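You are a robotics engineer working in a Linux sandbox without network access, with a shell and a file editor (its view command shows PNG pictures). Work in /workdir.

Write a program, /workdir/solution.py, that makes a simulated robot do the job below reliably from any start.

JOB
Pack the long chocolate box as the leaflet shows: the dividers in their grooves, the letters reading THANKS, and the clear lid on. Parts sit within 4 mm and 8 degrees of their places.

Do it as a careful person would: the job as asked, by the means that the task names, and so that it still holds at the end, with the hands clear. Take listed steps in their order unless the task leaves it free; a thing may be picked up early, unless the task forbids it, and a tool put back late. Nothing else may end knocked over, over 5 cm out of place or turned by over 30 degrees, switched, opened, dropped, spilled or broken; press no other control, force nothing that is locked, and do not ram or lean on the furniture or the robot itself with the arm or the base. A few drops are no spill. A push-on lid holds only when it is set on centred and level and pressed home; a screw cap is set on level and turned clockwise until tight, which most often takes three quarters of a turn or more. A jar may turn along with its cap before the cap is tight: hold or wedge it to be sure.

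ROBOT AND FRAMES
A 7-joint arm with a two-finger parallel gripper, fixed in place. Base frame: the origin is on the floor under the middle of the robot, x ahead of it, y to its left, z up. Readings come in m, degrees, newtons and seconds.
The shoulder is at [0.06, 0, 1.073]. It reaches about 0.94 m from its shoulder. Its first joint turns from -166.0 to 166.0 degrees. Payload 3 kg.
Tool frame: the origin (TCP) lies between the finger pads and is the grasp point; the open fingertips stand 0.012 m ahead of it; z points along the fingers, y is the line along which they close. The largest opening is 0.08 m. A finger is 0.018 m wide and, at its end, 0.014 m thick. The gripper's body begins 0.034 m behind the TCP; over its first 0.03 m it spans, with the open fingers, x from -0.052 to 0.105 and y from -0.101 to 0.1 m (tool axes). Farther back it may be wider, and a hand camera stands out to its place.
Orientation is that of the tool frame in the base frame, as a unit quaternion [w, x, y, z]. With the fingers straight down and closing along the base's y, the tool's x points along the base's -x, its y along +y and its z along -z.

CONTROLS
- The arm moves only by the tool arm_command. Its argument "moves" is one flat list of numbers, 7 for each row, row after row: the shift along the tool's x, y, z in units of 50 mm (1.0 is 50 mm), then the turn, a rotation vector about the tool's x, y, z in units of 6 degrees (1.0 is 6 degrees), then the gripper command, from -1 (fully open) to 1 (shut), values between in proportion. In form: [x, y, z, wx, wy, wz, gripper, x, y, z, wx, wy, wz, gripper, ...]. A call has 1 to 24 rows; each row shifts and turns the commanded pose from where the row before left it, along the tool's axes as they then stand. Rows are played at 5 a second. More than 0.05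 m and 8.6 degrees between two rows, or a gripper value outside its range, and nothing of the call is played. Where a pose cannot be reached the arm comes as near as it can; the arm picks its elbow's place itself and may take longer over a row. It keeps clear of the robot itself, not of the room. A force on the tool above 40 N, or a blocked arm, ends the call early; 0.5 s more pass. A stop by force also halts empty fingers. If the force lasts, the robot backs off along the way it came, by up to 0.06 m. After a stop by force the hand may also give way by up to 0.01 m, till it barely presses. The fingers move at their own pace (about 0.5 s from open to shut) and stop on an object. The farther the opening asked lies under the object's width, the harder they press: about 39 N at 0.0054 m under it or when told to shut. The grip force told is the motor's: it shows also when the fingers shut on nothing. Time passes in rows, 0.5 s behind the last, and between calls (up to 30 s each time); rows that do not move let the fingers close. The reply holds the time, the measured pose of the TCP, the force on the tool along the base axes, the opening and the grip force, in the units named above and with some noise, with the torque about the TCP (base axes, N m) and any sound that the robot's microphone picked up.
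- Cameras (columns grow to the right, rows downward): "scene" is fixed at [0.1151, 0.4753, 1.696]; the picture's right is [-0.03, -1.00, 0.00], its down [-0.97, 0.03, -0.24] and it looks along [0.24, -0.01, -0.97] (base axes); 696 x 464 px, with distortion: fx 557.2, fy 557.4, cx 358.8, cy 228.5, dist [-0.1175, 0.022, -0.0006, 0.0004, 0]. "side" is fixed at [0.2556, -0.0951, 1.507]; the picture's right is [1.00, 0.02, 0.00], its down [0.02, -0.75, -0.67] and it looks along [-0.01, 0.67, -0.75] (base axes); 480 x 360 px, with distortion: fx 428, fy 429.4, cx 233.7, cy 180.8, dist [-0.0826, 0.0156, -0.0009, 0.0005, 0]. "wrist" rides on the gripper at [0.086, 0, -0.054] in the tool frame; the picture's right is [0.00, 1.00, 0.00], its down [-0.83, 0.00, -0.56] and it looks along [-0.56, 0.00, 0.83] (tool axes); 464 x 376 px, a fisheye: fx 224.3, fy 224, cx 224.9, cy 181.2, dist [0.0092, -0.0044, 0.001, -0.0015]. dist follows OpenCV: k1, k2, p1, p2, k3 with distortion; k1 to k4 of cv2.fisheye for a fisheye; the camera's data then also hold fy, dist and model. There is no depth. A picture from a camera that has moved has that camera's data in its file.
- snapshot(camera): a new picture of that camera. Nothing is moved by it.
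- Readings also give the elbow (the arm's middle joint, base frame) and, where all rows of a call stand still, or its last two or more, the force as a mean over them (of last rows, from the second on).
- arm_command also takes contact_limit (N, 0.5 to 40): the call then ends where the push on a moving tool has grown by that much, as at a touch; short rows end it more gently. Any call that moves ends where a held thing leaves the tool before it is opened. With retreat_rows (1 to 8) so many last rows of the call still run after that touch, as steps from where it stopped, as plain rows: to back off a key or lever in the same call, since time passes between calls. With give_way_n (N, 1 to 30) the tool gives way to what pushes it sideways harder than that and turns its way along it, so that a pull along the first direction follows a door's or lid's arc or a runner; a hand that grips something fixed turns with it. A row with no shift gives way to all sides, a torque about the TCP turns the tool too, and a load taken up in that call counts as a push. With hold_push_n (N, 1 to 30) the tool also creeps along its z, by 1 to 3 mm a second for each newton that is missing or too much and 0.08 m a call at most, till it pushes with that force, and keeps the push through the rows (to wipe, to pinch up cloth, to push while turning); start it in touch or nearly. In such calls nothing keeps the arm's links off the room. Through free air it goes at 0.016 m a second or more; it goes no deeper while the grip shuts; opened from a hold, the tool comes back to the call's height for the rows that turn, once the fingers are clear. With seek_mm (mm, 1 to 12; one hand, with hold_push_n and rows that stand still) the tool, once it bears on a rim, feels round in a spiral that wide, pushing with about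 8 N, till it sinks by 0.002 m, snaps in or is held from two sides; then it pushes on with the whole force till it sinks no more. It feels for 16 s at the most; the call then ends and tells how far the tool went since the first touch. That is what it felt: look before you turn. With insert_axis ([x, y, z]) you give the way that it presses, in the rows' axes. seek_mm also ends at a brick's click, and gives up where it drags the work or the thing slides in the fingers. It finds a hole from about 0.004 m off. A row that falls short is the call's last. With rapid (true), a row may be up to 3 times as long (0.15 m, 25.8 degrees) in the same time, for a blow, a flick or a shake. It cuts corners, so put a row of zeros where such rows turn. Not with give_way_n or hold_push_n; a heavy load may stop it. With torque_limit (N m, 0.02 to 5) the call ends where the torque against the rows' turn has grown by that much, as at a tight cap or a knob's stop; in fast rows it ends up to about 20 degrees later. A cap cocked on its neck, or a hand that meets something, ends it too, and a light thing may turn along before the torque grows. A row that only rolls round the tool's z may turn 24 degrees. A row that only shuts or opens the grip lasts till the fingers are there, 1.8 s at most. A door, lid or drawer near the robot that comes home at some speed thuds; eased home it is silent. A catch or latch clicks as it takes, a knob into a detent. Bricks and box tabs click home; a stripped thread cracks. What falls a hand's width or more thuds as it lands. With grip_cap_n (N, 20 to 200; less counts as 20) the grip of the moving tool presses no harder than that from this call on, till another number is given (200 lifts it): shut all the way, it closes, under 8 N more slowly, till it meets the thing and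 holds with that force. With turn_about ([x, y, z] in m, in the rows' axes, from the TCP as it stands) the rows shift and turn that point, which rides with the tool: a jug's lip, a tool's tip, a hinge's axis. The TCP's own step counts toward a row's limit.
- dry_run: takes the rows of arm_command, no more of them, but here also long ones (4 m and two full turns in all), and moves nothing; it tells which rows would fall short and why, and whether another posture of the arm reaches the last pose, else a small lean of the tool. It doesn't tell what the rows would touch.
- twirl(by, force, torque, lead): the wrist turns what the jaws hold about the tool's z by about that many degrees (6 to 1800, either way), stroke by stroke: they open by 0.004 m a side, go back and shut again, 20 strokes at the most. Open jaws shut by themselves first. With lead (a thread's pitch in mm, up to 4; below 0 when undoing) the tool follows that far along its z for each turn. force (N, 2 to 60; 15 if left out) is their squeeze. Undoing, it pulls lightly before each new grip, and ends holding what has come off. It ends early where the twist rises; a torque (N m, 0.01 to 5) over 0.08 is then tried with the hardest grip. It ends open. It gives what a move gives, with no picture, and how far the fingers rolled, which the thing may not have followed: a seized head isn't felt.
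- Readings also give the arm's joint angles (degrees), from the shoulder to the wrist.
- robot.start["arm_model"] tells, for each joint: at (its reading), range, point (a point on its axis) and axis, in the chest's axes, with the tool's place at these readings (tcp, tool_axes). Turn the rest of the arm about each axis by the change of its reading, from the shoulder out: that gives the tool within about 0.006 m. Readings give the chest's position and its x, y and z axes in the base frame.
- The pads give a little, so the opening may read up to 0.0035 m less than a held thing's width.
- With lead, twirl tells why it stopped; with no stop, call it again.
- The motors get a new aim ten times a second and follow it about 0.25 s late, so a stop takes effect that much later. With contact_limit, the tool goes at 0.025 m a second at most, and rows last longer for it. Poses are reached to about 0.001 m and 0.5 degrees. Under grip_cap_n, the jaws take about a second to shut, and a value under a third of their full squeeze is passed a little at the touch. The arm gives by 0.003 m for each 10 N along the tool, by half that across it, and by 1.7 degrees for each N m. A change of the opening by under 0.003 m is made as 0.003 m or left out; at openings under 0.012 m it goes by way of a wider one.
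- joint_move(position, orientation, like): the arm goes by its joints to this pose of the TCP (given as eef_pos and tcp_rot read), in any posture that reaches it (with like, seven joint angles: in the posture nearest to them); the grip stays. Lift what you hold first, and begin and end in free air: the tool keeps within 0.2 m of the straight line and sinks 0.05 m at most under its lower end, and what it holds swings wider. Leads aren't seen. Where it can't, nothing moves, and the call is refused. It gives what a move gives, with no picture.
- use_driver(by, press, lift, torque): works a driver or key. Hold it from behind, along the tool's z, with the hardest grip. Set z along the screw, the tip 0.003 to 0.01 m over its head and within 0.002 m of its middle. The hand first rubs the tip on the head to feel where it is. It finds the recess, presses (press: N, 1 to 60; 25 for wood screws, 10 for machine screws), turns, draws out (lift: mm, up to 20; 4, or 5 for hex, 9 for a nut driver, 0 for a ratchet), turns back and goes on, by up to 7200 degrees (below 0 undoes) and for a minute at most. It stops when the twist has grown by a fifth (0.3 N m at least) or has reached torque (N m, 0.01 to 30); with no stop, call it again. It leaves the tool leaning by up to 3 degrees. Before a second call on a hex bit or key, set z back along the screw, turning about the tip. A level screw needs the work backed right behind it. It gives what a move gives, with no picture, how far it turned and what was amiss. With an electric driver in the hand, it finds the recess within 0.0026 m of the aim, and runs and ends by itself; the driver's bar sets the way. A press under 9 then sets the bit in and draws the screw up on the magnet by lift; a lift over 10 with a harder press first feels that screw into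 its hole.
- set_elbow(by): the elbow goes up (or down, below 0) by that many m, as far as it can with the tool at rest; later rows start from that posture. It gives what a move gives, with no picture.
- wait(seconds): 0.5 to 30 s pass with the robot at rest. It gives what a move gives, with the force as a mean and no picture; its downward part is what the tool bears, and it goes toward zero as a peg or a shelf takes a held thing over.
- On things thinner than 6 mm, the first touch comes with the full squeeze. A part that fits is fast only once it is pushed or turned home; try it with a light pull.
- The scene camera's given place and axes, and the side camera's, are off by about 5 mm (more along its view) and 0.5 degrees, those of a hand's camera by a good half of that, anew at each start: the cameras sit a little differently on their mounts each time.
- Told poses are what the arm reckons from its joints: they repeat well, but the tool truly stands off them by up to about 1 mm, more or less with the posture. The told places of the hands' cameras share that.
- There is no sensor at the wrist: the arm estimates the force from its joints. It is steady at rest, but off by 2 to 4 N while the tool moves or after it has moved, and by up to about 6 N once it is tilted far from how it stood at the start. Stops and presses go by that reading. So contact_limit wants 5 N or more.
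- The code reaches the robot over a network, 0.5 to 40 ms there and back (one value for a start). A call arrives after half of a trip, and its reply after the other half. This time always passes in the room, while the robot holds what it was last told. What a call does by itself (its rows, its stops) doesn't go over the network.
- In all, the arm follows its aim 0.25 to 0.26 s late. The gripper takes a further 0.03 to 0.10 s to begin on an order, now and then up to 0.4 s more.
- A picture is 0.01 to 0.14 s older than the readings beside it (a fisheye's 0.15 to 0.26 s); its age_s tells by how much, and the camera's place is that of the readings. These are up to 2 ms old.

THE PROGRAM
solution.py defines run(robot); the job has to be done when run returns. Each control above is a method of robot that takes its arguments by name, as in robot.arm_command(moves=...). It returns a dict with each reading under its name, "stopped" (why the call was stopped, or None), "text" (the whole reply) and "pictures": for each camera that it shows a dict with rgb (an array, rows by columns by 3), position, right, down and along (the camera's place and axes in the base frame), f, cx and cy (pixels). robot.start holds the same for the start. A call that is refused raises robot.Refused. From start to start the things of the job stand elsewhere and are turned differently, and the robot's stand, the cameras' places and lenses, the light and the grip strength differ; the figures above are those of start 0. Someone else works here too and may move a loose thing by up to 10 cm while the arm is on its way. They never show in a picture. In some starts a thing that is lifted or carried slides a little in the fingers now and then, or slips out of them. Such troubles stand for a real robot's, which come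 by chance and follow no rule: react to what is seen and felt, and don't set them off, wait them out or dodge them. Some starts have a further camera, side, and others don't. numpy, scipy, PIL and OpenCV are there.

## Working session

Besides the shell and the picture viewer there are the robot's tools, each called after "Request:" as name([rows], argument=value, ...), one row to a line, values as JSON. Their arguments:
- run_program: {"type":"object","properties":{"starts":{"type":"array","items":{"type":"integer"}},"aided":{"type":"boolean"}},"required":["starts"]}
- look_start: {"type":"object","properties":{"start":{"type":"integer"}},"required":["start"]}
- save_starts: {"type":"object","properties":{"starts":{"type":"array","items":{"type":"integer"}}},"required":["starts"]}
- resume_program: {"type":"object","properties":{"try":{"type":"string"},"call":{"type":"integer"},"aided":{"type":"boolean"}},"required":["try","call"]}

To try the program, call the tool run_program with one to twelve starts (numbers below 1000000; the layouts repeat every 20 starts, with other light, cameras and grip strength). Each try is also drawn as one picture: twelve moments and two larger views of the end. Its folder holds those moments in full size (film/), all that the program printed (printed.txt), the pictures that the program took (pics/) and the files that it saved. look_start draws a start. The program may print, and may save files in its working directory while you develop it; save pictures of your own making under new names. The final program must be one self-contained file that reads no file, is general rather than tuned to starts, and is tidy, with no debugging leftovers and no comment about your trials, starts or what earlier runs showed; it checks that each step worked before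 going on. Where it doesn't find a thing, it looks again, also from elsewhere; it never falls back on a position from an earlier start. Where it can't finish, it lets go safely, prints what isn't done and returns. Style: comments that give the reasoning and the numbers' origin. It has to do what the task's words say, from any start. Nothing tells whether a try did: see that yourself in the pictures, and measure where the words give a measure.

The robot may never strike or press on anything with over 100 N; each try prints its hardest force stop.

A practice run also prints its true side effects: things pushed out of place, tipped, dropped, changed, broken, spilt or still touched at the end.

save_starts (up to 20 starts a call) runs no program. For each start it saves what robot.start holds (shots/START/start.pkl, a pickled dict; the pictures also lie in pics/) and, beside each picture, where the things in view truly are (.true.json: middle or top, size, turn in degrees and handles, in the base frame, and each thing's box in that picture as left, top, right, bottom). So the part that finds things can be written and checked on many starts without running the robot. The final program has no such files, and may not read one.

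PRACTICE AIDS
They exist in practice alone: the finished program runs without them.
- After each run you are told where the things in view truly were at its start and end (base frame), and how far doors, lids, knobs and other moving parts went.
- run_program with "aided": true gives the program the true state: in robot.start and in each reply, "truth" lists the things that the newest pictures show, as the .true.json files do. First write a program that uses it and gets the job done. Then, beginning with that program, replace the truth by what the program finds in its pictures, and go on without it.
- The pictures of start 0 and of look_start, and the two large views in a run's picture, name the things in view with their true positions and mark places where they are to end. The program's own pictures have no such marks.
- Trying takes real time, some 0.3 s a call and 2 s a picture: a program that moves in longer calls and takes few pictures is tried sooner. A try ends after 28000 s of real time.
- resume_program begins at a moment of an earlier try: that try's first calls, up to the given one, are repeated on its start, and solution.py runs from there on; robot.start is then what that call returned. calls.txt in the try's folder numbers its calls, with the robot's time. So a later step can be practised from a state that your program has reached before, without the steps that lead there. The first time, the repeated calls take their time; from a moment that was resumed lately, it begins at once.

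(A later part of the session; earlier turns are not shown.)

Request:
run_program(starts=[518,519,520,521,522,523,524,525,526,527,528,529])

```text
start 518: the program ran to its end; ended at 459 s after 381 calls; force stops 0; side effects: none; picture: runs/072_start518/film.png
truly, at the start (base frame, m): long chocolate box middle [0.331, 0.426, 0.729], turned -160.0 degrees; card divider middle [0.135, 0.627, 0.743], turned -33.0 degrees; card divider middle [0.155, 0.657, 0.743], turned -33.0 degrees; card divider middle [0.175, 0.688, 0.743], turned -33.0 degrees; card divider middle [0.194, 0.718, 0.743], turned -33.0 degrees; card divider middle [0.214, 0.748, 0.743], turned -33.0 degrees; pink letter chocolate middle [0.253, 0.291, 0.732], turned -20.0 degrees; yellow letter chocolate middle [0.63, 0.448, 0.732], turned 160.0 degrees; green letter chocolate middle [0.368, 0.217, 0.732], turned -112.0 degrees; blue letter chocolate middle [0.191, 0.46, 0.732], turned 106.0 degrees; orange letter chocolate middle [0.593, 0.409, 0.732], turned -129.0 degrees; purple letter chocolate middle [0.476, 0.231, 0.737], turned -44.0 degrees; clear chocolate box lid middle [0.407, 0.576, 0.736], turned -45.0 degrees; setting board middle [0.467, 0.332, 0.724], turned -45.0 degrees; chocolate leaflet middle [0.503, 0.686, 0.853], turned -47.0 degrees; divider rack middle [0.175, 0.688, 0.729], turned -33.0 degrees
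truly, at the end (base frame, m): long chocolate box middle [0.334, 0.43, 0.729], turned -160.0 degrees; card divider middle [0.267, 0.406, 0.737], turned -70.0 degrees; card divider middle [0.301, 0.418, 0.737], turned -70.0 degrees; card divider middle [0.334, 0.43, 0.737], turned -70.0 degrees; card divider middle [0.367, 0.443, 0.737], turned -69.0 degrees; card divider middle [0.401, 0.455, 0.737], turned -70.0 degrees; pink letter chocolate middle [0.252, 0.399, 0.736], turned 20.0 degrees; yellow letter chocolate middle [0.283, 0.412, 0.736], turned 20.0 degrees; green letter chocolate middle [0.317, 0.424, 0.736], turned 20.0 degrees; blue letter chocolate middle [0.35, 0.436, 0.736], turned 20.0 degrees; orange letter chocolate middle [0.384, 0.449, 0.736], turned 20.0 degrees; purple letter chocolate middle [0.417, 0.461, 0.736], turned 20.0 degrees; clear chocolate box lid middle [0.334, 0.429, 0.74], turned 20.0 degrees; setting board middle [0.467, 0.332, 0.724], turned -45.0 degrees; divider rack middle [0.175, 0.688, 0.729], turned -32.0 degrees; chocolate leaflet middle [0.503, 0.686, 0.853], turned -47.0 degrees
The box is packed.

start 519: the program ran to its end; ended at 425 s after 356 calls; force stops 0; side effects: none; picture: runs/072_start519/film.png
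truly, at the start (base frame, m): long chocolate box middle [0.507, 0.18, 0.729], turned -90.0 degrees; card divider middle [0.494, 0.387, 0.743], turned -96.0 degrees; card divider middle [0.53, 0.383, 0.743], turned -96.0 degrees; card divider middle [0.565, 0.379, 0.743], turned -96.0 degrees; card divider middle [0.601, 0.375, 0.743], turned -96.0 degrees; card divider middle [0.637, 0.371, 0.743], turned -96.0 degrees; pink letter chocolate middle [0.435, 0.057, 0.732], turned 101.0 degrees; yellow letter chocolate middle [0.427, 0.254, 0.732], turned 167.0 degrees; green letter chocolate middle [0.639, -0.129, 0.739], turned -136.0 degrees; blue letter chocolate middle [0.612, 0.27, 0.732], turned 36.0 degrees; orange letter chocolate middle [0.588, 0.128, 0.732], turned -164.0 degrees; purple letter chocolate middle [0.583, 0.061, 0.732], turned -176.0 degrees; clear chocolate box lid middle [0.693, 0.173, 0.736], turned -90.0 degrees; setting board middle [0.55, -0.062, 0.724], turned -87.0 degrees; chocolate leaflet middle [0.843, 0.158, 0.853], turned -91.0 degrees; divider rack middle [0.565, 0.379, 0.729], turned -96.0 degrees
truly, at the end (base frame, m): long chocolate box middle [0.509, 0.179, 0.729], turned -90.0 degrees; card divider middle [0.509, 0.25, 0.737], turned -180.0 degrees; card divider middle [0.509, 0.214, 0.737], turned -180.0 degrees; card divider middle [0.509, 0.179, 0.737], turned 180.0 degrees; card divider middle [0.509, 0.143, 0.737], turned 180.0 degrees; card divider middle [0.509, 0.107, 0.737], turned 180.0 degrees; pink letter chocolate middle [0.509, 0.267, 0.736], turned -89.0 degrees; yellow letter chocolate middle [0.509, 0.231, 0.736], turned 90.0 degrees; green letter chocolate middle [0.509, 0.197, 0.736], turned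 -90.0 degrees; blue letter chocolate middle [0.509, 0.161, 0.736], turned 90.0 degrees; orange letter chocolate middle [0.509, 0.126, 0.736], turned -90.0 degrees; purple letter chocolate middle [0.51, 0.09, 0.736], turned -90.0 degrees; clear chocolate box lid middle [0.509, 0.179, 0.74], turned -90.0 degrees; divider rack middle [0.566, 0.379, 0.729], turned -96.0 degrees; setting board middle [0.55, -0.062, 0.724], turned -87.0 degrees; chocolate leaflet middle [0.843, 0.158, 0.853], turned -91.0 degrees
truly, parts that move: top small-parts cabinet drawer slides from 0 (shut) to 315 (open) mm: 0 at the start, 0 to 0 on the way, 0 at the end
The box is packed.

start 520: the program ran to its end; ended at 552 s after 433 calls; force stops 0; side effects: none; picture: runs/072_start520/film.png
truly, at the start (base frame, m): long chocolate box middle [0.326, 0.519, 0.729], turned -64.0 degrees; card divider middle [0.198, 0.667, 0.743], turned -55.0 degrees; card divider middle [0.228, 0.687, 0.743], turned -55.0 degrees; card divider middle [0.257, 0.708, 0.743], turned -55.0 degrees; card divider middle [0.287, 0.728, 0.743], turned -55.0 degrees; card divider middle [0.316, 0.749, 0.743], turned -55.0 degrees; pink letter chocolate middle [0.316, 0.373, 0.732], turned 110.0 degrees; yellow letter chocolate middle [0.376, 0.279, 0.732], turned 66.0 degrees; green letter chocolate middle [0.336, 0.316, 0.732], turned 141.0 degrees; blue letter chocolate middle [0.167, 0.514, 0.732], turned 32.0 degrees; orange letter chocolate middle [0.463, 0.32, 0.74], turned 57.0 degrees; purple letter chocolate middle [0.57, 0.499, 0.732], turned -90.0 degrees; clear chocolate box lid middle [0.433, 0.598, 0.736], turned -39.0 degrees; setting board middle [0.502,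 0.368, 0.724], turned -45.0 degrees
truly, at the end (base frame, m): long chocolate box middle [0.326, 0.517, 0.729], turned -62.0 degrees; card divider middle [0.294, 0.581, 0.737], turned 28.0 degrees; card divider middle [0.31, 0.549, 0.737], turned -152.0 degrees; card divider middle [0.326, 0.517, 0.737], turned -152.0 degrees; card divider middle [0.343, 0.486, 0.737], turned -152.0 degrees; card divider middle [0.359, 0.454, 0.737], turned -153.0 degrees; pink letter chocolate middle [0.285, 0.596, 0.736], turned -63.0 degrees; yellow letter chocolate middle [0.301, 0.565, 0.736], turned 118.0 degrees; green letter chocolate middle [0.318, 0.533, 0.736], turned -62.0 degrees; blue letter chocolate middle [0.334, 0.502, 0.736], turned -62.0 degrees; orange letter chocolate middle [0.351, 0.471, 0.736], turned -63.0 degrees; purple letter chocolate middle [0.368, 0.439, 0.736], turned -63.0 degrees; clear chocolate box lid middle [0.326, 0.517, 0.74], turned -63.0 degrees; divider rack middle [0.257, 0.706, 0.729], turned -55.0 degrees; setting board middle [0.502, 0.368, 0.724], turned -45.0 degrees; chocolate leaflet middle [0.528, 0.737, 0.853], turned -46.0 degrees
truly, parts that move: top small-parts cabinet drawer slides from 0 (shut) to 315 (open) mm: 0 at the start, 0 to 0 on the way, 0 at the end
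The box is packed.

start 521: the program ran to its end; ended at 448 s after 379 calls; force stops 0; side effects: none; picture: runs/072_start521/film.png
truly, at the start (base frame, m): long chocolate box middle [0.374, 0.546, 0.729], turned -46.0 degrees; card divider middle [0.146, 0.606, 0.743], turned -25.0 degrees; card divider middle [0.161, 0.639, 0.743], turned -25.0 degrees; card divider middle [0.176, 0.671, 0.743], turned -25.0 degrees; card divider middle [0.191, 0.704, 0.743], turned -25.0 degrees; card divider middle [0.207, 0.737, 0.743], turned -25.0 degrees; pink letter chocolate middle [0.549, 0.302, 0.737], turned 141.0 degrees; yellow letter chocolate middle [0.44, 0.615, 0.732], turned -50.0 degrees; green letter chocolate middle [0.331, 0.331, 0.732], turned -80.0 degrees; blue letter chocolate middle [0.259, 0.374, 0.732], turned 19.0 degrees; orange letter chocolate middle [0.482, 0.43, 0.74], turned 62.0 degrees; purple letter chocolate middle [0.531, 0.534, 0.732], turned -119.0 degrees; clear chocolate box lid middle [0.272, 0.478, 0.736], turned 135.0 degrees; sealed wafer carton middle [0.825, 0.165, 0.791], turned -59.0 degrees; setting board middle [0.5, 0.367, 0.724], turned -48.0 degrees
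truly, at the end (base frame, m): long chocolate box middle [0.375, 0.546, 0.729], turned -45.0 degrees; card divider middle [0.324, 0.597, 0.737], turned -136.0 degrees; card divider middle [0.349, 0.571, 0.737], turned -135.0 degrees; card divider middle [0.375, 0.546, 0.737], turned -135.0 degrees; card divider middle [0.4, 0.52, 0.737], turned -135.0 degrees; card divider middle [0.425, 0.496, 0.737], turned -135.0 degrees; pink letter chocolate middle [0.313, 0.61, 0.736], turned -45.0 degrees; yellow letter chocolate middle [0.338, 0.585, 0.736], turned -45.0 degrees; green letter chocolate middle [0.363, 0.559, 0.736], turned -45.0 degrees; blue letter chocolate middle [0.387, 0.533, 0.736], turned -45.0 degrees; orange letter chocolate middle [0.411, 0.508, 0.736], turned -46.0 degrees; purple letter chocolate middle [0.438, 0.482, 0.736], turned -45.0 degrees; clear chocolate box lid middle [0.374, 0.546, 0.74], turned 135.0 degrees; setting board middle [0.5, 0.367, 0.724], turned -48.0 degrees; divider rack middle [0.175, 0.67, 0.729], turned -24.0 degrees; chocolate leaflet middle [0.54, 0.719, 0.853], turned -46.0 degrees
truly, parts that move: top small-parts cabinet drawer slides from 0 (shut) to 315 (open) mm: 0 at the start, 0 to 0 on the way, 0 at the end
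Trouble: the H is not to be seen.
The box is packed.

start 522: the program ran to its end; ended at 473 s after 380 calls; force stops 0; side effects: none; picture: runs/072_start522/film.png
truly, at the start (base frame, m): long chocolate box middle [0.061, 0.703, 0.729], turned 57.0 degrees; card divider middle [0.105, 0.545, 0.743], turned -32.0 degrees; card divider middle [0.124, 0.576, 0.743], turned -32.0 degrees; card divider middle [0.143, 0.606, 0.743], turned -32.0 degrees; card divider middle [0.163, 0.637, 0.743], turned -32.0 degrees; card divider middle [0.182, 0.667, 0.743], turned -32.0 degrees; pink letter chocolate middle [0.231, 0.572, 0.732], turned 83.0 degrees; yellow letter chocolate middle [0.449, 0.281, 0.738], turned 99.0 degrees; green letter chocolate middle [0.312, 0.501, 0.732], turned 12.0 degrees; blue letter chocolate middle [0.268, 0.378, 0.732], turned -72.0 degrees; orange letter chocolate middle [0.231, 0.429, 0.732], turned 36.0 degrees; purple letter chocolate middle [0.547, 0.508, 0.732], turned -171.0 degrees; clear chocolate box lid middle [0.363, 0.622, 0.736], turned -42.0 degrees; peach wrapping sheet middle [-0.35, 0.562, 0.62], its own corners [[-0.527, 0.562, 0.62], [-0.35, 0.385, 0.62], [-0.173, 0.562, 0.62], [-0.35, 0.739, 0.62]], 100% lying open; top small-parts cabinet drawer middle [-0.292, 0.504, 0.537], slid to 0.0 (shut 0.0, open 0.315)
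truly, at the end (base frame, m): long chocolate box middle [0.057, 0.706, 0.729], turned 56.0 degrees; card divider middle [0.097, 0.765, 0.737], turned -34.0 degrees; card divider middle [0.077, 0.735, 0.737], turned -34.0 degrees; card divider middle [0.057, 0.705, 0.737], turned -34.0 degrees; card divider middle [0.037, 0.676, 0.737], turned -34.0 degrees; card divider middle [0.018, 0.646, 0.737], turned -34.0 degrees; pink letter chocolate middle [0.105, 0.779, 0.736], turned -124.0 degrees; yellow letter chocolate middle [0.086, 0.75, 0.736], turned -125.0 degrees; green letter chocolate middle [0.066, 0.72, 0.736], turned -124.0 degrees; blue letter chocolate middle [0.047, 0.691, 0.736], turned -122.0 degrees; orange letter chocolate middle [0.027, 0.661, 0.736], turned -124.0 degrees; purple letter chocolate middle [0.008, 0.632, 0.736], turned -125.0 degrees; clear chocolate box lid middle [0.057, 0.705, 0.74], turned 56.0 degrees; divider rack middle [0.141, 0.602, 0.729], turned -33.0 degrees; chocolate leaflet middle [0.434, 0.759, 0.853], turned -46.0 degrees
truly, parts that move: top small-parts cabinet drawer slides from 0 (shut) to 315 (open) mm: 0 at the start, 0 to 0 on the way, 0 at the end
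The box is packed.

start 523: the program ran to its end; ended at 517 s after 399 calls; force stops 0; side effects: none; picture: runs/072_start523/film.png
truly, at the start (base frame, m): long chocolate box middle [0.333, 0.165, 0.729], turned -87.0 degrees; card divider middle [0.279, 0.33, 0.743], turned -86.0 degrees; card divider middle [0.315, 0.332, 0.743], turned -86.0 degrees; card divider middle [0.351, 0.335, 0.743], turned -86.0 degrees; card divider middle [0.387, 0.337, 0.743], turned -86.0 degrees; card divider middle [0.423, 0.339, 0.743], turned -86.0 degrees; pink letter chocolate middle [0.396, -0.18, 0.736], turned 174.0 degrees; yellow letter chocolate middle [0.36, -0.017, 0.736], turned -90.0 degrees; green letter chocolate middle [0.424, 0.069, 0.732], turned -21.0 degrees; blue letter chocolate middle [0.456, 0.006, 0.732], turned -167.0 degrees; orange letter chocolate middle [0.291, -0.025, 0.732], turned -74.0 degrees; purple letter chocolate middle [0.262, 0.029, 0.732], turned 77.0 degrees; clear chocolate box lid middle [0.55, 0.151, 0.736], turned -87.0 degrees; setting board middle [0.43, -0.102, 0.724], turned -93.0 degrees; sealed wafer carton middle [0.5, -0.467, 0.791], turned -105.0 degrees
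truly, at the end (base frame, m): long chocolate box middle [0.345, 0.164, 0.729], turned -85.0 degrees; card divider middle [0.338, 0.235, 0.737], turned -175.0 degrees; card divider middle [0.342, 0.199, 0.737], turned -175.0 degrees; card divider middle [0.345, 0.164, 0.737], turned -175.0 degrees; card divider middle [0.348, 0.129, 0.737], turned -175.0 degrees; card divider middle [0.351, 0.093, 0.737], turned -175.0 degrees; pink letter chocolate middle [0.336, 0.253, 0.736], turned -85.0 degrees; yellow letter chocolate middle [0.339, 0.216, 0.736], turned -86.0 degrees; green letter chocolate middle [0.343, 0.181, 0.736], turned -85.0 degrees; blue letter chocolate middle [0.346, 0.147, 0.736], turned -85.0 degrees; orange letter chocolate middle [0.349, 0.111, 0.736], turned -85.0 degrees; purple letter chocolate middle [0.353, 0.075, 0.736], turned 96.0 degrees; clear chocolate box lid middle [0.345, 0.165, 0.74], turned -85.0 degrees; divider rack middle [0.351, 0.335, 0.729], turned -86.0 degrees; chocolate leaflet middle [0.699, 0.12, 0.853], turned -90.0 degrees; setting board middle [0.429, -0.102, 0.724], turned -93.0 degrees
truly, parts that move: top small-parts cabinet drawer slides from 0 (shut) to 315 (open) mm: 0 at the start, 0 to 0 on the way, 0 at the end
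The box is packed.

start 524: the program ran to its end; ended at 510 s after 421 calls; force stops 0; side effects: none; picture: runs/072_start524/film.png
truly, at the start (base frame, m): long chocolate box middle [0.419, 0.15, 0.729], turned -42.0 degrees; card divider middle [0.391, 0.324, 0.743], turned -92.0 degrees; card divider middle [0.427, 0.323, 0.743], turned -92.0 degrees; card divider middle [0.463, 0.322, 0.743], turned -92.0 degrees; card divider middle [0.499, 0.32, 0.743], turned -92.0 degrees; card divider middle [0.535, 0.319, 0.743], turned -92.0 degrees; pink letter chocolate middle [0.522, -0.034, 0.732], turned -86.0 degrees; yellow letter chocolate middle [0.396, -0.227, 0.737], turned 162.0 degrees; green letter chocolate middle [0.33, -0.177, 0.732], turned -90.0 degrees; blue letter chocolate middle [0.595, -0.068, 0.732], turned 64.0 degrees; orange letter chocolate middle [0.409, 0.013, 0.732], turned 148.0 degrees; purple letter chocolate middle [0.446, -0.111, 0.74], turned -152.0 degrees; clear chocolate box lid middle [0.589, 0.09, 0.736], turned -90.0 degrees; divider rack middle [0.463, 0.322, 0.729], turned -92.0 degrees
truly, at the end (base frame, m): long chocolate box middle [0.422, 0.152, 0.729], turned -42.0 degrees; card divider middle [0.369, 0.2, 0.737], turned -132.0 degrees; card divider middle [0.396, 0.176, 0.737], turned -132.0 degrees; card divider middle [0.422, 0.152, 0.737], turned -132.0 degrees; card divider middle [0.449, 0.128, 0.737], turned -132.0 degrees; card divider middle [0.475, 0.104, 0.737], turned -132.0 degrees; pink letter chocolate middle [0.357, 0.212, 0.736], turned -42.0 degrees; yellow letter chocolate middle [0.383, 0.188, 0.736], turned -43.0 degrees; green letter chocolate middle [0.41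, 0.164, 0.736], turned -42.0 degrees; blue letter chocolate middle [0.435, 0.14, 0.736], turned 138.0 degrees; orange letter chocolate middle [0.462, 0.116, 0.736], turned -41.0 degrees; purple letter chocolate middle [0.488, 0.092, 0.736], turned -43.0 degrees; clear chocolate box lid middle [0.422, 0.152, 0.74], turned -42.0 degrees; divider rack middle [0.463, 0.322, 0.729], turned -92.0 degrees; chocolate leaflet middle [0.745, 0.056, 0.853], turned -92.0 degrees; setting board middle [0.465, -0.145, 0.724], turned -90.0 degrees
truly, parts that move: top small-parts cabinet drawer slides from 0 (shut) to 315 (open) mm: 0 at the start, 0 to 0 on the way, 0 at the end
Trouble: the part slipped out of the fingers.
Trouble: the K is not to be seen.
The box is packed.

start 525: the program ran to its end; ended at 478 s after 400 calls; force stops 0; side effects: none; picture: runs/072_start525/film.png
truly, at the start (base frame, m): long chocolate box middle [0.394, -0.182, 0.729], turned -65.0 degrees; card divider middle [0.523, -0.041, 0.743], turned -149.0 degrees; card divider middle [0.541, -0.072, 0.743], turned -149.0 degrees; card divider middle [0.56, -0.102, 0.743], turned -149.0 degrees; card divider middle [0.579, -0.133, 0.743], turned -149.0 degrees; card divider middle [0.598, -0.164, 0.743], turned -149.0 degrees; pink letter chocolate middle [0.151, -0.29, 0.732], turned -153.0 degrees; yellow letter chocolate middle [0.177, -0.229, 0.732], turned -4.0 degrees; green letter chocolate middle [0.271, -0.244, 0.732], turned 60.0 degrees; blue letter chocolate middle [0.38, -0.494, 0.732], turned -7.0 degrees; orange letter chocolate middle [0.217, -0.464, 0.736], turned -140.0 degrees; purple letter chocolate middle [0.394, -0.327, 0.732], turned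 138.0 degrees; clear chocolate box lid middle [0.505, -0.32, 0.736], turned -131.0 degrees; setting board middle [0.256, -0.391, 0.724], turned -134.0 degrees; chocolate leaflet middle [0.618, -0.443, 0.853], turned -135.0 degrees; divider rack middle [0.56, -0.102, 0.729], turned -149.0 degrees
truly, at the end (base frame, m): long chocolate box middle [0.401, -0.182, 0.729], turned -65.0 degrees; card divider middle [0.37, -0.117, 0.737], turned -155.0 degrees; card divider middle [0.385, -0.15, 0.737], turned -155.0 degrees; card divider middle [0.401, -0.182, 0.737], turned -155.0 degrees; card divider middle [0.416, -0.214, 0.737], turned -155.0 degrees; card divider middle [0.431, -0.246, 0.737], turned -155.0 degrees; pink letter chocolate middle [0.363, -0.101, 0.736], turned -65.0 degrees; yellow letter chocolate middle [0.378, -0.133, 0.736], turned 115.0 degrees; green letter chocolate middle [0.393, -0.166, 0.736], turned -65.0 degrees; blue letter chocolate middle [0.409, -0.197, 0.736], turned -65.0 degrees; orange letter chocolate middle [0.424, -0.229, 0.736], turned -65.0 degrees; purple letter chocolate middle [0.439, -0.261, 0.736], turned 114.0 degrees; clear chocolate box lid middle [0.4, -0.181, 0.74], turned -65.0 degrees; divider rack middle [0.56, -0.102, 0.729], turned -148.0 degrees; chocolate leaflet middle [0.618, -0.443, 0.853], turned -135.0 degrees; setting board middle [0.256, -0.391, 0.724], turned -134.0 degrees
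truly, parts that move: top small-parts cabinet drawer slides from 0 (shut) to 315 (open) mm: 0 at the start, 0 to 0 on the way, 0 at the end
Trouble: the arm stopped: stopped in row 13: the arm was blocked (arm near the robot's body); the commanded pose is now the measured one.
The box is packed.

start 526: the program ran to its end; ended at 492 s after 403 calls; force stops 0; side effects: none; picture: runs/072_start526/film.png
truly, at the start (base frame, m): long chocolate box middle [0.535, 0.12, 0.729], turned -90.0 degrees; card divider middle [0.437, 0.369, 0.743], turned -81.0 degrees; card divider middle [0.473, 0.375, 0.743], turned -81.0 degrees; card divider middle [0.509, 0.38, 0.743], turned -81.0 degrees; card divider middle [0.544, 0.385, 0.743], turned -81.0 degrees; card divider middle [0.58, 0.391, 0.743], turned -81.0 degrees; pink letter chocolate middle [0.368, -0.004, 0.732], turned -161.0 degrees; yellow letter chocolate middle [0.4, 0.124, 0.732], turned 81.0 degrees; green letter chocolate middle [0.664, -0.18, 0.736], turned -97.0 degrees; blue letter chocolate middle [0.388, 0.252, 0.732], turned -28.0 degrees; orange letter chocolate middle [0.508, -0.177, 0.735], turned 179.0 degrees; purple letter chocolate middle [0.456, 0.064, 0.732], turned -81.0 degrees; clear chocolate box lid middle [0.633, 0.149, 0.736], turned -76.0 degrees; divider rack middle [0.509, 0.38, 0.729], turned -81.0 degrees; chocolate leaflet middle [0.799, 0.12, 0.853], turned -90.0 degrees; setting board middle [0.576, -0.088, 0.724], turned -97.0 degrees
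truly, at the end (base frame, m): long chocolate box middle [0.538, 0.117, 0.729], turned -89.0 degrees; card divider middle [0.537, 0.189, 0.737], turned -179.0 degrees; card divider middle [0.537, 0.153, 0.737], turned -179.0 degrees; card divider middle [0.539, 0.117, 0.737], turned -179.0 degrees; card divider middle [0.539, 0.082, 0.737], turned -179.0 degrees; card divider middle [0.539, 0.046, 0.737], turned -179.0 degrees; pink letter chocolate middle [0.539, 0.206, 0.736], turned -89.0 degrees; yellow letter chocolate middle [0.538, 0.17, 0.736], turned 91.0 degrees; green letter chocolate middle [0.538, 0.136, 0.736], turned -89.0 degrees; blue letter chocolate middle [0.539, 0.1, 0.736], turned -89.0 degrees; orange letter chocolate middle [0.539, 0.065, 0.736], turned -89.0 degrees; purple letter chocolate middle [0.54, 0.029, 0.736], turned -89.0 degrees; clear chocolate box lid middle [0.538, 0.118, 0.74], turned -89.0 degrees; setting board middle [0.576, -0.088, 0.724], turned -97.0 degrees; divider rack middle [0.508, 0.38, 0.729], turned -81.0 degrees; chocolate leaflet middle [0.799, 0.12, 0.853], turned -90.0 degrees
truly, parts that move: top small-parts cabinet drawer slides from 0 (shut) to 315 (open) mm: 0 at the start, 0 to 0 on the way, 0 at the end
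Trouble: the fingers did not get the N.
The box is packed.

start 527: the program ran to its end; ended at 510 s after 409 calls; force stops 0; side effects: none; picture: runs/072_start527/film.png
truly, at the start (base frame, m): long chocolate box middle [0.355, 0.545, 0.729], turned -58.0 degrees; card divider middle [0.183, 0.682, 0.743], turned -58.0 degrees; card divider middle [0.213, 0.701, 0.743], turned -58.0 degrees; card divider middle [0.243, 0.72, 0.743], turned -58.0 degrees; card divider middle [0.274, 0.739, 0.743], turned -58.0 degrees; card divider middle [0.304, 0.759, 0.743], turned -58.0 degrees; pink letter chocolate middle [0.225, 0.43, 0.732], turned -144.0 degrees; yellow letter chocolate middle [0.535, 0.49, 0.732], turned 102.0 degrees; green letter chocolate middle [0.339, 0.428, 0.732], turned -175.0 degrees; blue letter chocolate middle [0.528, 0.334, 0.74], turned -166.0 degrees; orange letter chocolate middle [0.219, 0.518, 0.732], turned 149.0 degrees; purple letter chocolate middle [0.301, 0.385, 0.732], turned 110.0 degrees; clear chocolate box lid middle [0.434, 0.622, 0.736], turned -45.0 degrees; setting board middle [0.469, 0.322, 0.724], turned -40.0 degrees
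truly, at the end (base frame, m): long chocolate box middle [0.358, 0.546, 0.729], turned -57.0 degrees; card divider middle [0.319, 0.606, 0.737], turned -147.0 degrees; card divider middle [0.338, 0.576, 0.737], turned -147.0 degrees; card divider middle [0.357, 0.546, 0.737], turned -147.0 degrees; card divider middle [0.377, 0.516, 0.737], turned -147.0 degrees; card divider middle [0.396, 0.486, 0.737], turned -147.0 degrees; pink letter chocolate middle [0.309, 0.621, 0.736], turned -57.0 degrees; yellow letter chocolate middle [0.329, 0.591, 0.736], turned 123.0 degrees; green letter chocolate middle [0.348, 0.561, 0.736], turned -56.0 degrees; blue letter chocolate middle [0.367, 0.531, 0.736], turned -57.0 degrees; orange letter chocolate middle [0.387, 0.501, 0.736], turned -57.0 degrees; purple letter chocolate middle [0.406, 0.471, 0.736], turned 122.0 degrees; clear chocolate box lid middle [0.357, 0.546, 0.74], turned -57.0 degrees; divider rack middle [0.241, 0.721, 0.729], turned -57.0 degrees; setting board middle [0.469, 0.322, 0.724], turned -40.0 degrees; chocolate leaflet middle [0.548, 0.721, 0.853], turned -45.0 degrees
truly, parts that move: top small-parts cabinet drawer slides from 0 (shut) to 315 (open) mm: 0 at the start, 0 to 0 on the way, 0 at the end
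The box is packed.

start 528: the program ran to its end; ended at 560 s after 472 calls; force stops 0; side effects: none; picture: runs/072_start528/film.png
truly, at the start (base frame, m): long chocolate box middle [0.735, 0.12, 0.729], turned -90.0 degrees; card divider middle [0.686, 0.36, 0.743], turned -100.0 degrees; card divider middle [0.722, 0.354, 0.743], turned -100.0 degrees; card divider middle [0.757, 0.347, 0.743], turned -100.0 degrees; card divider middle [0.793, 0.341, 0.743], turned -100.0 degrees; card divider middle [0.828, 0.335, 0.743], turned -100.0 degrees; pink letter chocolate middle [0.594, 0.125, 0.732], turned -167.0 degrees; yellow letter chocolate middle [0.658, 0.018, 0.732], turned -141.0 degrees; green letter chocolate middle [0.656, 0.158, 0.732], turned 71.0 degrees; blue letter chocolate middle [0.63, -0.107, 0.736], turned 114.0 degrees; orange letter chocolate middle [0.55, -0.025, 0.732], turned 123.0 degrees; purple letter chocolate middle [0.627, 0.216, 0.732], turned 113.0 degrees; clear chocolate box lid middle [0.812, 0.152, 0.736], turned -88.0 degrees
truly, at the end (base frame, m): long chocolate box middle [0.734, 0.119, 0.729], turned -90.0 degrees; card divider middle [0.734, 0.19, 0.737], turned 180.0 degrees; card divider middle [0.735, 0.155, 0.737], turned 180.0 degrees; card divider middle [0.734, 0.119, 0.737], turned 180.0 degrees; card divider middle [0.734, 0.083, 0.737], turned 180.0 degrees; card divider middle [0.734, 0.047, 0.737], turned 180.0 degrees; pink letter chocolate middle [0.735, 0.207, 0.736], turned -90.0 degrees; yellow letter chocolate middle [0.735, 0.172, 0.736], turned 90.0 degrees; green letter chocolate middle [0.734, 0.136, 0.736], turned -90.0 degrees; blue letter chocolate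 middle [0.734, 0.101, 0.736], turned 91.0 degrees; orange letter chocolate middle [0.734, 0.066, 0.736], turned -90.0 degrees; purple letter chocolate middle [0.733, 0.03, 0.736], turned 90.0 degrees; clear chocolate box lid middle [0.734, 0.119, 0.74], turned -90.0 degrees; setting board middle [0.749, -0.097, 0.724], turned -87.0 degrees; divider rack middle [0.756, 0.349, 0.729], turned -100.0 degrees; chocolate leaflet middle [0.986, 0.181, 0.853], turned -91.0 degrees
Trouble: the part slipped out of the fingers.
The box is packed.

start 529: the program ran to its end; ended at 581 s after 471 calls; force stops 0; side effects: none; picture: runs/072_start529/film.png
truly, at the start (base frame, m): long chocolate box middle [0.254, 0.562, 0.729], turned -51.0 degrees; card divider middle [0.021, 0.622, 0.743], turned -61.0 degrees; card divider middle [0.052, 0.639, 0.743], turned -61.0 degrees; card divider middle [0.084, 0.656, 0.743], turned -61.0 degrees; card divider middle [0.115, 0.674, 0.743], turned -61.0 degrees; card divider middle [0.147, 0.691, 0.743], turned -61.0 degrees; pink letter chocolate middle [0.631, 0.562, 0.732], turned 58.0 degrees; yellow letter chocolate middle [0.15, 0.459, 0.732], turned -134.0 degrees; green letter chocolate middle [0.484, 0.472, 0.74], turned 132.0 degrees; blue letter chocolate middle [0.277, 0.319, 0.732], turned 69.0 degrees; orange letter chocolate middle [0.231, 0.389, 0.732], turned 27.0 degrees; purple letter chocolate middle [0.441, 0.443, 0.74], turned 95.0 degrees; clear chocolate box lid middle [0.315, 0.629, 0.736], turned -40.0 degrees; setting board middle [0.452, 0.378, 0.724], turned -52.0 degrees
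truly, at the end (base frame, m): long chocolate box middle [0.257, 0.563, 0.729], turned -51.0 degrees; card divider middle [0.212, 0.618, 0.737], turned -140.0 degrees; card divider middle [0.234, 0.59, 0.737], turned -141.0 degrees; card divider middle [0.257, 0.563, 0.737], turned -141.0 degrees; card divider middle [0.28, 0.535, 0.737], turned -141.0 degrees; card divider middle [0.302, 0.507, 0.737], turned -141.0 degrees; pink letter chocolate middle [0.201, 0.632, 0.736], turned -51.0 degrees; yellow letter chocolate middle [0.223, 0.604, 0.736], turned -51.0 degrees; green letter chocolate middle [0.245, 0.577, 0.736], turned -51.0 degrees; blue letter chocolate middle [0.268, 0.549, 0.736], turned 130.0 degrees; orange letter chocolate middle [0.29, 0.522, 0.736], turned -50.0 degrees; purple letter chocolate middle [0.313, 0.494, 0.736], turned 129.0 degrees; clear chocolate box lid middle [0.256, 0.563, 0.74], turned -51.0 degrees; divider rack middle [0.082, 0.656, 0.729], turned -61.0 degrees; setting board middle [0.452, 0.378, 0.724], turned -52.0 degrees; chocolate leaflet middle [0.406, 0.767, 0.853], turned -49.0 degrees
truly, parts that move: top small-parts cabinet drawer slides from 0 (shut) to 315 (open) mm: 0 at the start, 0 to 0 on the way, 0 at the end
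Trouble: the lid is not to be seen.
Trouble: matmul: Input operand 1 does not have enough dimensions (has 0, gufunc core with signature (n?,k),(k,m?)->(n?,m?) requires 1).
Trouble: matmul: Input operand 1 does not have enough dimensions (has 0, gufunc core with signature (n?,k),(k,m?)->(n?,m?) requires 1).
The box is packed.
```

```bash
cd /workdir && grep -n "def free_lid" -A48 solution.py; grep -n "def make_room" -A40 solution.py; grep -n "TWO_WAY\b" solution.py; grep -n "^STROKES" -B3 -A14 solution.py
```

```text
2022:    def free_lid(self):
2023-        """Draw the lid away from the leaflet, by its top only if there is no room behind its far side."""
2024-        sides = list(product((0, -10, -17), (90, -90)))
2025-        behind = [turn(z=spin) @ shift(-LID[1] - 12) @ from_above(LID[2], 12, pitch) for pitch, spin in sides]
2026-        on_top = [turn(z=spin) @ from_above(LID[2], -3, pitch) for pitch, spin in sides[:4]]
2027-        self.survey()
2028-        hold, way = self.plan_slide('lid', (behind, on_top), 50, lambda lid: self.plan_lid(lid) is not None)
2029-        self.arm.set_opening(50)
2030-        self.refit('lid', self.look_over(self.parts['lid'] @ hold))
2031-        self.slide('lid', hold, way)
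2032-
2033-    def free_letter(self, letter):
2034-        """The letters around a hemmed-in one leave more room once it is known how they are turned.
2035-        If none of the better holds is free even then, it is drawn clear by its top."""
2036-        self.survey()
2037-        for other in WORD:
2038-            if other in self.parts and distance(self.parts[other], self.parts[letter]) < 80:
2039-                self.exact[other], _ = self.measure_letter(other)
2040-        where = self.parts[letter]
2041-        level, top = levelled(where @ resting_face(where)), np.abs(where[2, :3]) @ LETTER
2042-        better = [inv(level) @ where @ hold for hold, _ in carrying_moves(where)[:100]]
2043-        on_top = [turn(z=spin) @ from_above(top, -3, pitch)
2044-                  for pitch, spin in product((0, -10, 10, -17, 20, 30), range(0, 360, 15))]
2045-
2046-        def serves(at):
2047-            return any(self.can_take(letter, at, hold) for hold in better)
2048-
2049-        if not (self.aloft(where) or serves(level)):
2050-            self.parts[letter] = self.exact[letter] = level
2051-            with suppress(Cramped):
2052-                hold, way = self.plan_slide(letter, [on_top], 4, serves)
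2053-                self.arm.set_opening(4)
2054-                self.go([hover(level @ hold)])
2055-                self.slide(letter, hold, way)
2056-
2057-    # -- dividers
2058-
2059-    def plan_divider(self, rack, source, index):
2060-        places = both_ways(groove(self.parts['box'], index))
2061-        return self.plan_hold('divider', 'rack', slot(rack, source), CARD_HOLDS, (14, 14), places)
2062-
2063-    def fetch_divider(self, index):
2064-        """Take the nearest divider; if it is too far off or under the leaflet, draw the rack nearer."""
2065-        source = min(self.slots, key=lambda i: polar(slot(self.parts['rack'], i))[0])
2066-        if self.plan_divider(self.parts['rack'], source, index) is None:
2067-            self.survey()
2068-            hold, way = self.plan_slide('rack', [RACK_HOLDS], 74, lambda rack: all(
2069-                self.plan_divider(rack, i, index) is not None for i in self.slots))
2070-            self.rack_home = self.rack_home or (hold, self.parts['rack'])
1992:    def make_room(self, name):
1993-        """Draw the box back if someone has pushed it out of reach, or so near the rack or the lid
1994-        that these can't be slid. They get 12 mm more each time; no slide needs more than 60."""
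1995-        def gap(box):
1996-            return self.blocks(name)[0].gap(BOX.at(box)[0].surface(10)).min() if name in ('rack', 'lid') else 99
1997-
1998-        def serves(box):
1999-            return gap(box) > min(gap(self.parts['box']) + 12, 60) and self.can_fill(box)
2000-
2001-        if not serves(self.parts['box']):
2002-            self.survey()
2003-            with suppress(Cramped):
2004-                hold, way = self.plan_slide('box', [BOX_HOLDS], 58, serves)
2005-                self.draw('box', hold, way[-1])
2006-
2007-    def slide(self, name, hold, way):
2008-        """Move a part with the fingers, which begin 3 mm behind it or over it. From behind they come
2009-        5 mm nearer, since the arm gives. Its top is felt for, and pressed by 1.2 mm: some 4 to 10 N."""
2010-        part = self.parts[name]
2011-        self.descend(name, part @ hold)
2012-        if abs(hold[1, 3]) > half_size(name)[1]:
2013-            nearer = shift(y=-5 * np.sign(hold[1, 3]))
2014-        else:
2015-            self.arm.move(raised(part @ hold, -6), stride=0.6, touch=TOUCH)
2016-            nearer = shift(z=(self.arm.tool - part @ hold)[2, 3] - 1.2)
2017-        way = [flat(*at[:2, 3], heading_of(at), part[2, 3]) for at in way]
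2018-        self.arm.move(*(at @ nearer @ hold for at in (part, *way)), way[-1] @ hold, stride=4, touch=2 * TOUCH)
2019-        self.parts[name] = way[-1]
2020-        self.lift()
2021-
2022-    def free_lid(self):
2023-        """Draw the lid away from the leaflet, by its top only if there is no room behind its far side."""
2024-        sides = list(product((0, -10, -17), (90, -90)))
2025-        behind = [turn(z=spin) @ shift(-LID[1] - 12) @ from_above(LID[2], 12, pitch) for pitch, spin in sides]
2026-        on_top = [turn(z=spin) @ from_above(LID[2], -3, pitch) for pitch, spin in sides[:4]]
2027-        self.survey()
2028-        hold, way = self.plan_slide('lid', (behind, on_top), 50, lambda lid: self.plan_lid(lid) is not None)
2029-        self.arm.set_opening(50)
2030-        self.refit('lid', self.look_over(self.parts['lid'] @ hold))
2031-        self.slide('lid', hold, way)
2032-
530:TWO_WAY = 'HNS'         # these read the same when turned half round
2222:        return both_ways(cell(self.parts['box'], letter))[:1 + (letter in TWO_WAY)]
2307:            self.insert('letter', place_in, letter in TWO_WAY, 38)
521-
522-
523-# The piped letters as strokes, 2.3 mm wide; x is the reader's right, y is up.
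524:STROKES = dict(T=[[(-7, 9), (7, 9)], [(0, 9), (0, -9.5)]],
525-               H=[[(-7.1, 9), (-7.1, -9)], [(7.1, 9), (7.1, -9)], [(-7.1, 0), (7.1, 0)]],
526-               A=[[(-7.2, -9.3), (0, 8.7), (7.2, -9.3)], [(-4.5, -3.3), (4.5, -3.3)]],
527-               N=[[(-7.1, -9), (-7.1, 9), (7.1, -9), (7.1, 9)]],
528-               K=[[(-6.2, 9), (-6.2, -9)], [(-6, -1), (6.6, 9)], [(-1.8, 1.2), (7.2, -9.3)]],
529-               S=s_curve())
530-TWO_WAY = 'HNS'         # these read the same when turned half round
531-
532-
533-def segments_of(letter):
534-    return [(np.array(a), np.array(b)) for line in STROKES[letter] for a, b in zip(line, line[1:])]
535-
536-
537-def stroke_distance(letter, points):
538-    """How far points of the top face are from the middle of the nearest stroke."""
```

```bash
cd /workdir && grep -n -i "blocked" -B4 -A4 runs/072_start525/calls.txt | cut -c1-260; echo ----; tail -75 runs/072_start529/calls.txt | cut -c1-200
```

```text
----
397 488.6 s snapshot
398 488.7 s dry_run
399 490.6 s arm_command
400 490.6 s snapshot
401 495.2 s arm_command
402 495.3 s dry_run
403 497.6 s arm_command
404 497.6 s snapshot
405 499.0 s arm_command
406 500.8 s arm_command
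407 503.5 s arm_command
408 506.2 s arm_command
409 507.3 s arm_command
410 508.4 s arm_command
411 509.4 s arm_command
412 509.4 s dry_run
413 512.1 s arm_command
414 512.1 s snapshot
415 512.2 s dry_run
416 514.1 s arm_command
417 514.1 s snapshot
418 514.2 s dry_run
419 516.1 s arm_command
420 516.1 s snapshot
421 519.5 s arm_command
422 519.5 s dry_run
423 522.6 s arm_command
424 522.6 s snapshot
425 522.7 s dry_run
426 524.6 s arm_command
427 524.6 s snapshot
428 524.7 s dry_run
429 526.6 s arm_command
430 526.6 s snapshot
431 531.6 s arm_command
432 531.7 s dry_run
433 534.5 s arm_command
434 534.6 s snapshot
435 536.0 s arm_command
436 537.7 s arm_command
437 540.4 s arm_command
438 543.1 s arm_command
439 544.3 s arm_command
440 545.2 s arm_command
441 546.1 s arm_command
442 546.1 s dry_run
443 549.3 s arm_command
444 549.3 s snapshot
445 549.4 s dry_run
446 551.3 s arm_command
447 551.3 s snapshot
448 551.4 s dry_run
449 553.3 s arm_command
450 553.3 s snapshot
451 556.7 s arm_command
452 556.8 s dry_run
453 559.5 s arm_command
454 559.5 s snapshot
455 560.9 s arm_command
456 562.6 s arm_command
457 564.1 s arm_command
458 565.7 s arm_command
459 565.7 s dry_run
460 567.2 s arm_command
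461 567.3 s snapshot
462 567.4 s dry_run
463 568.8 s arm_command
464 569.7 s arm_command
465 569.7 s snapshot
466 575.2 s arm_command
467 576.3 s arm_command
468 577.6 s arm_command
469 577.6 s dry_run
470 581.4 s arm_command
471 581.4 s snapshot
```

View /workdir/runs/072_start529/film.png

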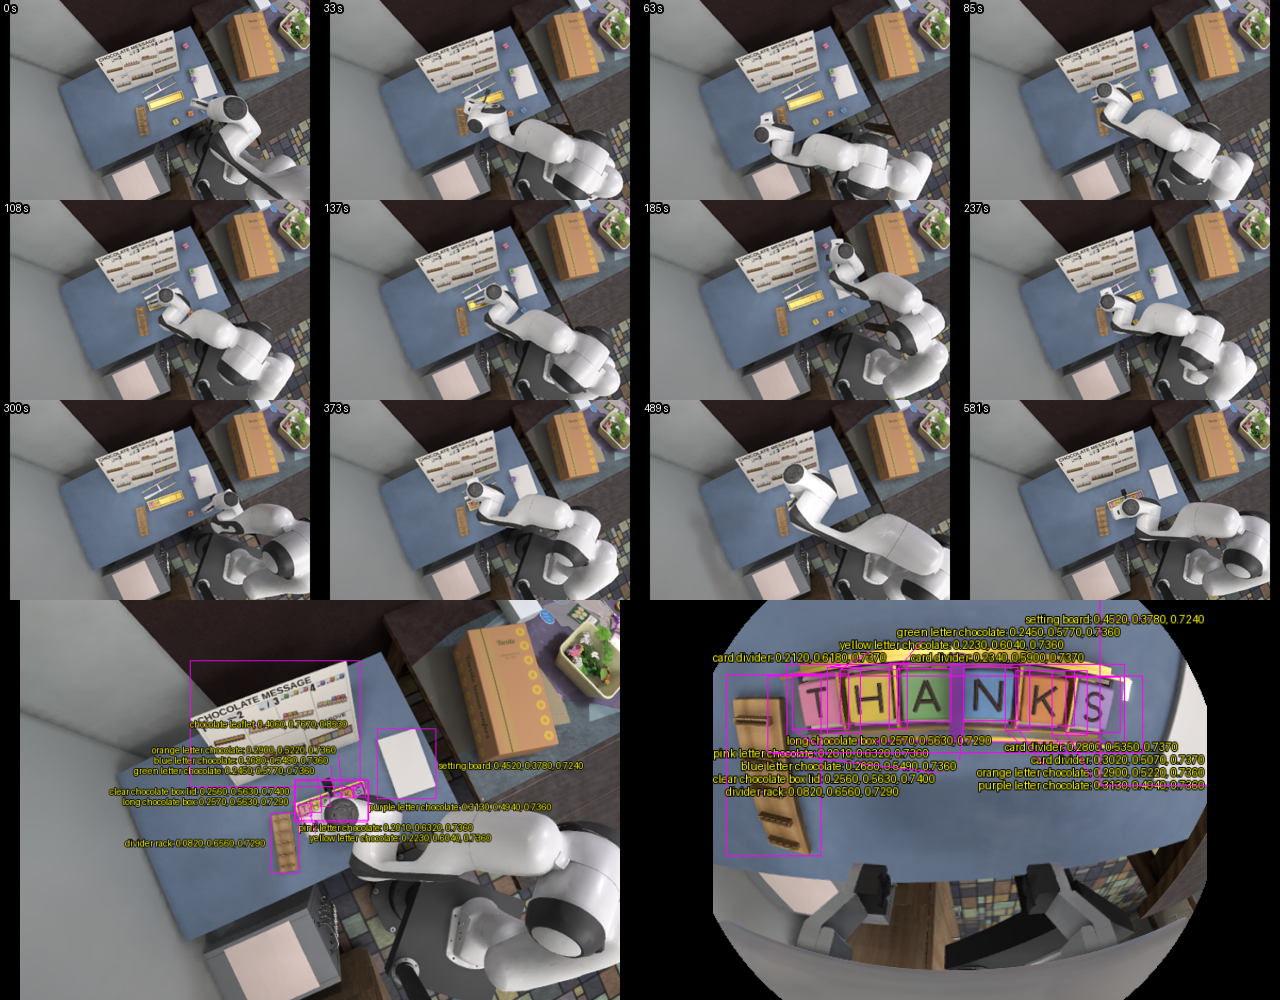

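```bash
cd /workdir && grep -n "def plan_slide" -A48 solution.py; grep -n "def plan_hold" -A22 solution.py; grep -n "def refit" -A22 solution.py; grep -n "def feasible" -A22 solution.py; ls runs/072_start529/pics | tail -50 | grep png
```

```text
1949:    def plan_slide(self, name, lots, opening, serves):
1950-        """A hold from the first lot that has one, and the shortest free way over the table to a pose
1951-        that serves. It takes a fresh survey to know where the table is bare."""
1952-        start, half = self.parts[name], self.blocks(name)[0].half
1953-        vacated = self.table.chart.covered(start, half[0] + 15, half[1] + 15)
1954-        others, shell = self.others(name), Block(-half, half).surface(10)
1955-        lots = [[hold for hold in holds if self.feasible(start @ hold, opening, name)] for holds in lots]
1956-        steps = [0, *(sign * size for size in (15, 22, 30, 45, 60, 80, 110, 150) for sign in (1, -1))]
1957-        changes = sorted(product(steps, steps, (0, 12, -12, 24, -24)), key=lambda c: np.hypot(*c[:2]) + abs(c[2]))
1958-        for holds, (x, y, angle) in product(lots, changes[1:]):
1959-            # Fingers that stand beside a part can only push it ahead of them.
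1960-            holds = [hold for hold in holds
1961-                     if abs(hold[1, 3]) < half[1] or -np.sign(hold[1, 3]) * y >= 2 * abs(x) + abs(angle)]
1962-            way = [start @ flat(share * x, share * y, share * angle) for share in (0.25, 0.5, 0.75, 1)]
1963-            # It has to serve even if the part stays a little behind.
1964-            if (holds and all(block.gap(apply(at, shell)).min() > 4 for at in way for block in others)
1965-                    and serves(way[-2]) and serves(way[-1])
1966-                    and all(self.table.bare_share(at, *half[:2], vacated) > 0.95 for at in way)):
1967-                for hold in holds:
1968-                    if all(self.feasible(at @ hold, opening, name) for at in way):
1969-                        return hold, way
1970-        raise Cramped(name)
1971-
1972-    def draw(self, name, hold, goal):
1973-        """Take the box or the rack and draw it over the table."""
1974-        opening = span(name, hold) + 14
1975-        self.arm.set_opening(opening)
1976-        part = self.refit(name, self.look_over(self.parts[name] @ hold))
1977-        self.pick(name, part, hold)
1978-        try:
1979-            self.arm.move(raised(flat(*goal[:2, 3], heading_of(goal), part[2, 3]) @ hold, 0.5), stride=4, touch=TOUCH)
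1980-        finally:
1981-            self.parts[name] = levelled(self.arm.tool @ self.grip)
1982-            self.release(opening)
1983-
1984-    def can_fill(self, box):
1985-        """Whether the hand can pack a box that stands there, from end to end."""
1986-        puts = [('divider', groove(box, index), CARD_HOLDS, 14) for index in (0, 4)]
1987-        puts += [('letter', cell(box, letter), LETTER_HOLDS, 38) for letter in 'TS']
1988-        puts += [('lid', lid_seat(box), LID_HOLDS, 62)]
1989-        return all(any(self.can_put(kind, way, inv(hold), opening, *WORD) for hold in holds for way in both_ways(place))
1990-                   for kind, place, holds, opening in puts)
1991-
1992-    def make_room(self, name):
1993-        """Draw the box back if someone has pushed it out of reach, or so near the rack or the lid
1994-        that these can't be slid. They get 12 mm more each time; no slide needs more than 60."""
1995-        def gap(box):
1996-            return self.blocks(name)[0].gap(BOX.at(box)[0].surface(10)).min() if name in ('rack', 'lid') else 99
1997-
1799:    def plan_hold(self, kind, name, part, holds, openings, places):
1800-        """Of the holds (tool poses in the part's frame) and their mirror images, the first with
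1801-        which the part can be both taken and put into one of the places; or None."""
1802-        for hold in holds:
1803-            plans = [(effort(part @ way, place @ way), way) for way in (hold, turn(z=180) @ hold)
1804-                     if self.feasible(part @ way, openings[0], name)
1805-                     for place in places if self.can_put(kind, place, inv(way), openings[1], name)]
1806-            if plans:
1807-                return min(plans, key=lambda plan: plan[0])[1]
1808-        return None
1809-
1810-    def descend(self, name, tool, grazing=False):
1811-        """With `grazing`, the fingertips are meant to touch what the part lies on, so they go slowly."""
1812-        stride, short = (0.6, 3.2) if grazing else (5, 2)
1813-        self.arm.move(hover(tool), raised(tool, 24))
1814-        if not self.arm.move(tool, stride=stride, touch=TOUCH) and distance(self.arm.tool, tool) > short:
1815-            self.lift()
1816-            raise Trouble(f'the fingers met something on the way to the {name}')
1817-
1818-    def pick(self, name, part, hold, grazing=False):
1819-        self.descend(name, part @ hold, grazing)
1820-        self.take(name, part, hold)
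1821-
1543:    def refit(self, name, view):
1544-        """Measure the box, the rack or the lid again; it has to be about where it was."""
1545-        last, others = self.parts[name], self.others(name, 'lid')
1546-        if name == 'lid':
1547-            where, share = fit_lid(view, flat(*last[:2, 3], heading_of(last), LID[2]), (2, 3, 0.7, 0.3, 0.3, 2), others)
1548-        else:                   # what it holds hides some of its edges, and goes along with it
1549-            model = copy.copy(BOX if name == 'box' else RACK)
1550-            model.blocks = [block.moved(inv(last)) for block in self.blocks(name)]
1551-            where, share = fit_lengthwise(model, view, flat(*last[:2, 3], heading_of(last)), STEADY, others)
1552-        if share < 0.58:
1553-            raise Missing(name)
1554-        self.parts[name] = levelled(where)
1555-        return self.parts[name]
1556-
1557-    def close_views(self, near):
1558-        """Pictures of a spot from some 140 mm, from one side and the other."""
1559-        # The camera's places; the second lot serves where the leaflet leaves little room.
1560-        lots = ([(35, 55), (35, -55), (100, 50), (100, -50), (15, 0)],
1561-                [(60, 110), (60, -110), (150, 0), (130, 100), (130, -100)])
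1562-        spins = np.clip(polar(self.arm.tool)[3], 130, 330), 180, 230, 130, 280, 350
1563-        for spots, pitch, spin in product(lots, (0, 15, 30, -15), spins):
1564-            frame, lean = flat(*near[:2], azimuth(near) + spin, 90), DOWN @ turn(y=pitch)
1565-            ahead = apply(lean, MOUNT[:3, 3])[0]
1390:    def feasible(self, tool, opening, *worked):
1391-        """Whether the hand can come down to this pose from above."""
1392-        if not (in_reach(tool) and in_reach(hover(tool))):
1393-            return False
1394-        around = self.around(*worked)
1395-        return around.clear(tool, opening) and around.clear(hover(tool), opening)
1396-
1397-    def free(self, tool):
1398-        return in_reach(tool) and self.around().clear(tool, self.arm.opening, self.held_block())
1399-
1400-    def untwist(self):
1401-        """A move by the joints may sink by 50 mm, so the hand first rises, as far as there is room."""
1402-        here = self.arm.tool
1403-        for height in (CARRY_HEIGHT + 50, CARRY_HEIGHT + 25, CARRY_HEIGHT):
1404-            tool = raised(here, height - here[2, 3])
1405-            if height > here[2, 3] and self.free(tool) and self.arm.accepts([tool]):
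1406-                self.arm.move(tool, stride=15)
1407-                break
1408-        self.arm.untwist()
1409-
1410-    def go(self, tools):
1411-        """Go to the first of these poses that there is a free way to."""
1412-        for tool in filter(self.free, tools):
406_wrist.png
409_wrist.png
412_wrist.png
416_wrist.png
426_wrist.png
429_wrist.png
432_wrist.png
436_wrist.png
440_wrist.png
443_wrist.png
447_wrist.png
457_wrist.png
460_wrist.png
464_wrist.png
468_wrist.png
471_wrist.png
474_wrist.png
478_wrist.png
489_wrist.png
492_wrist.png
495_wrist.png
499_wrist.png
506_wrist.png
510_wrist.png
517_wrist.png
```

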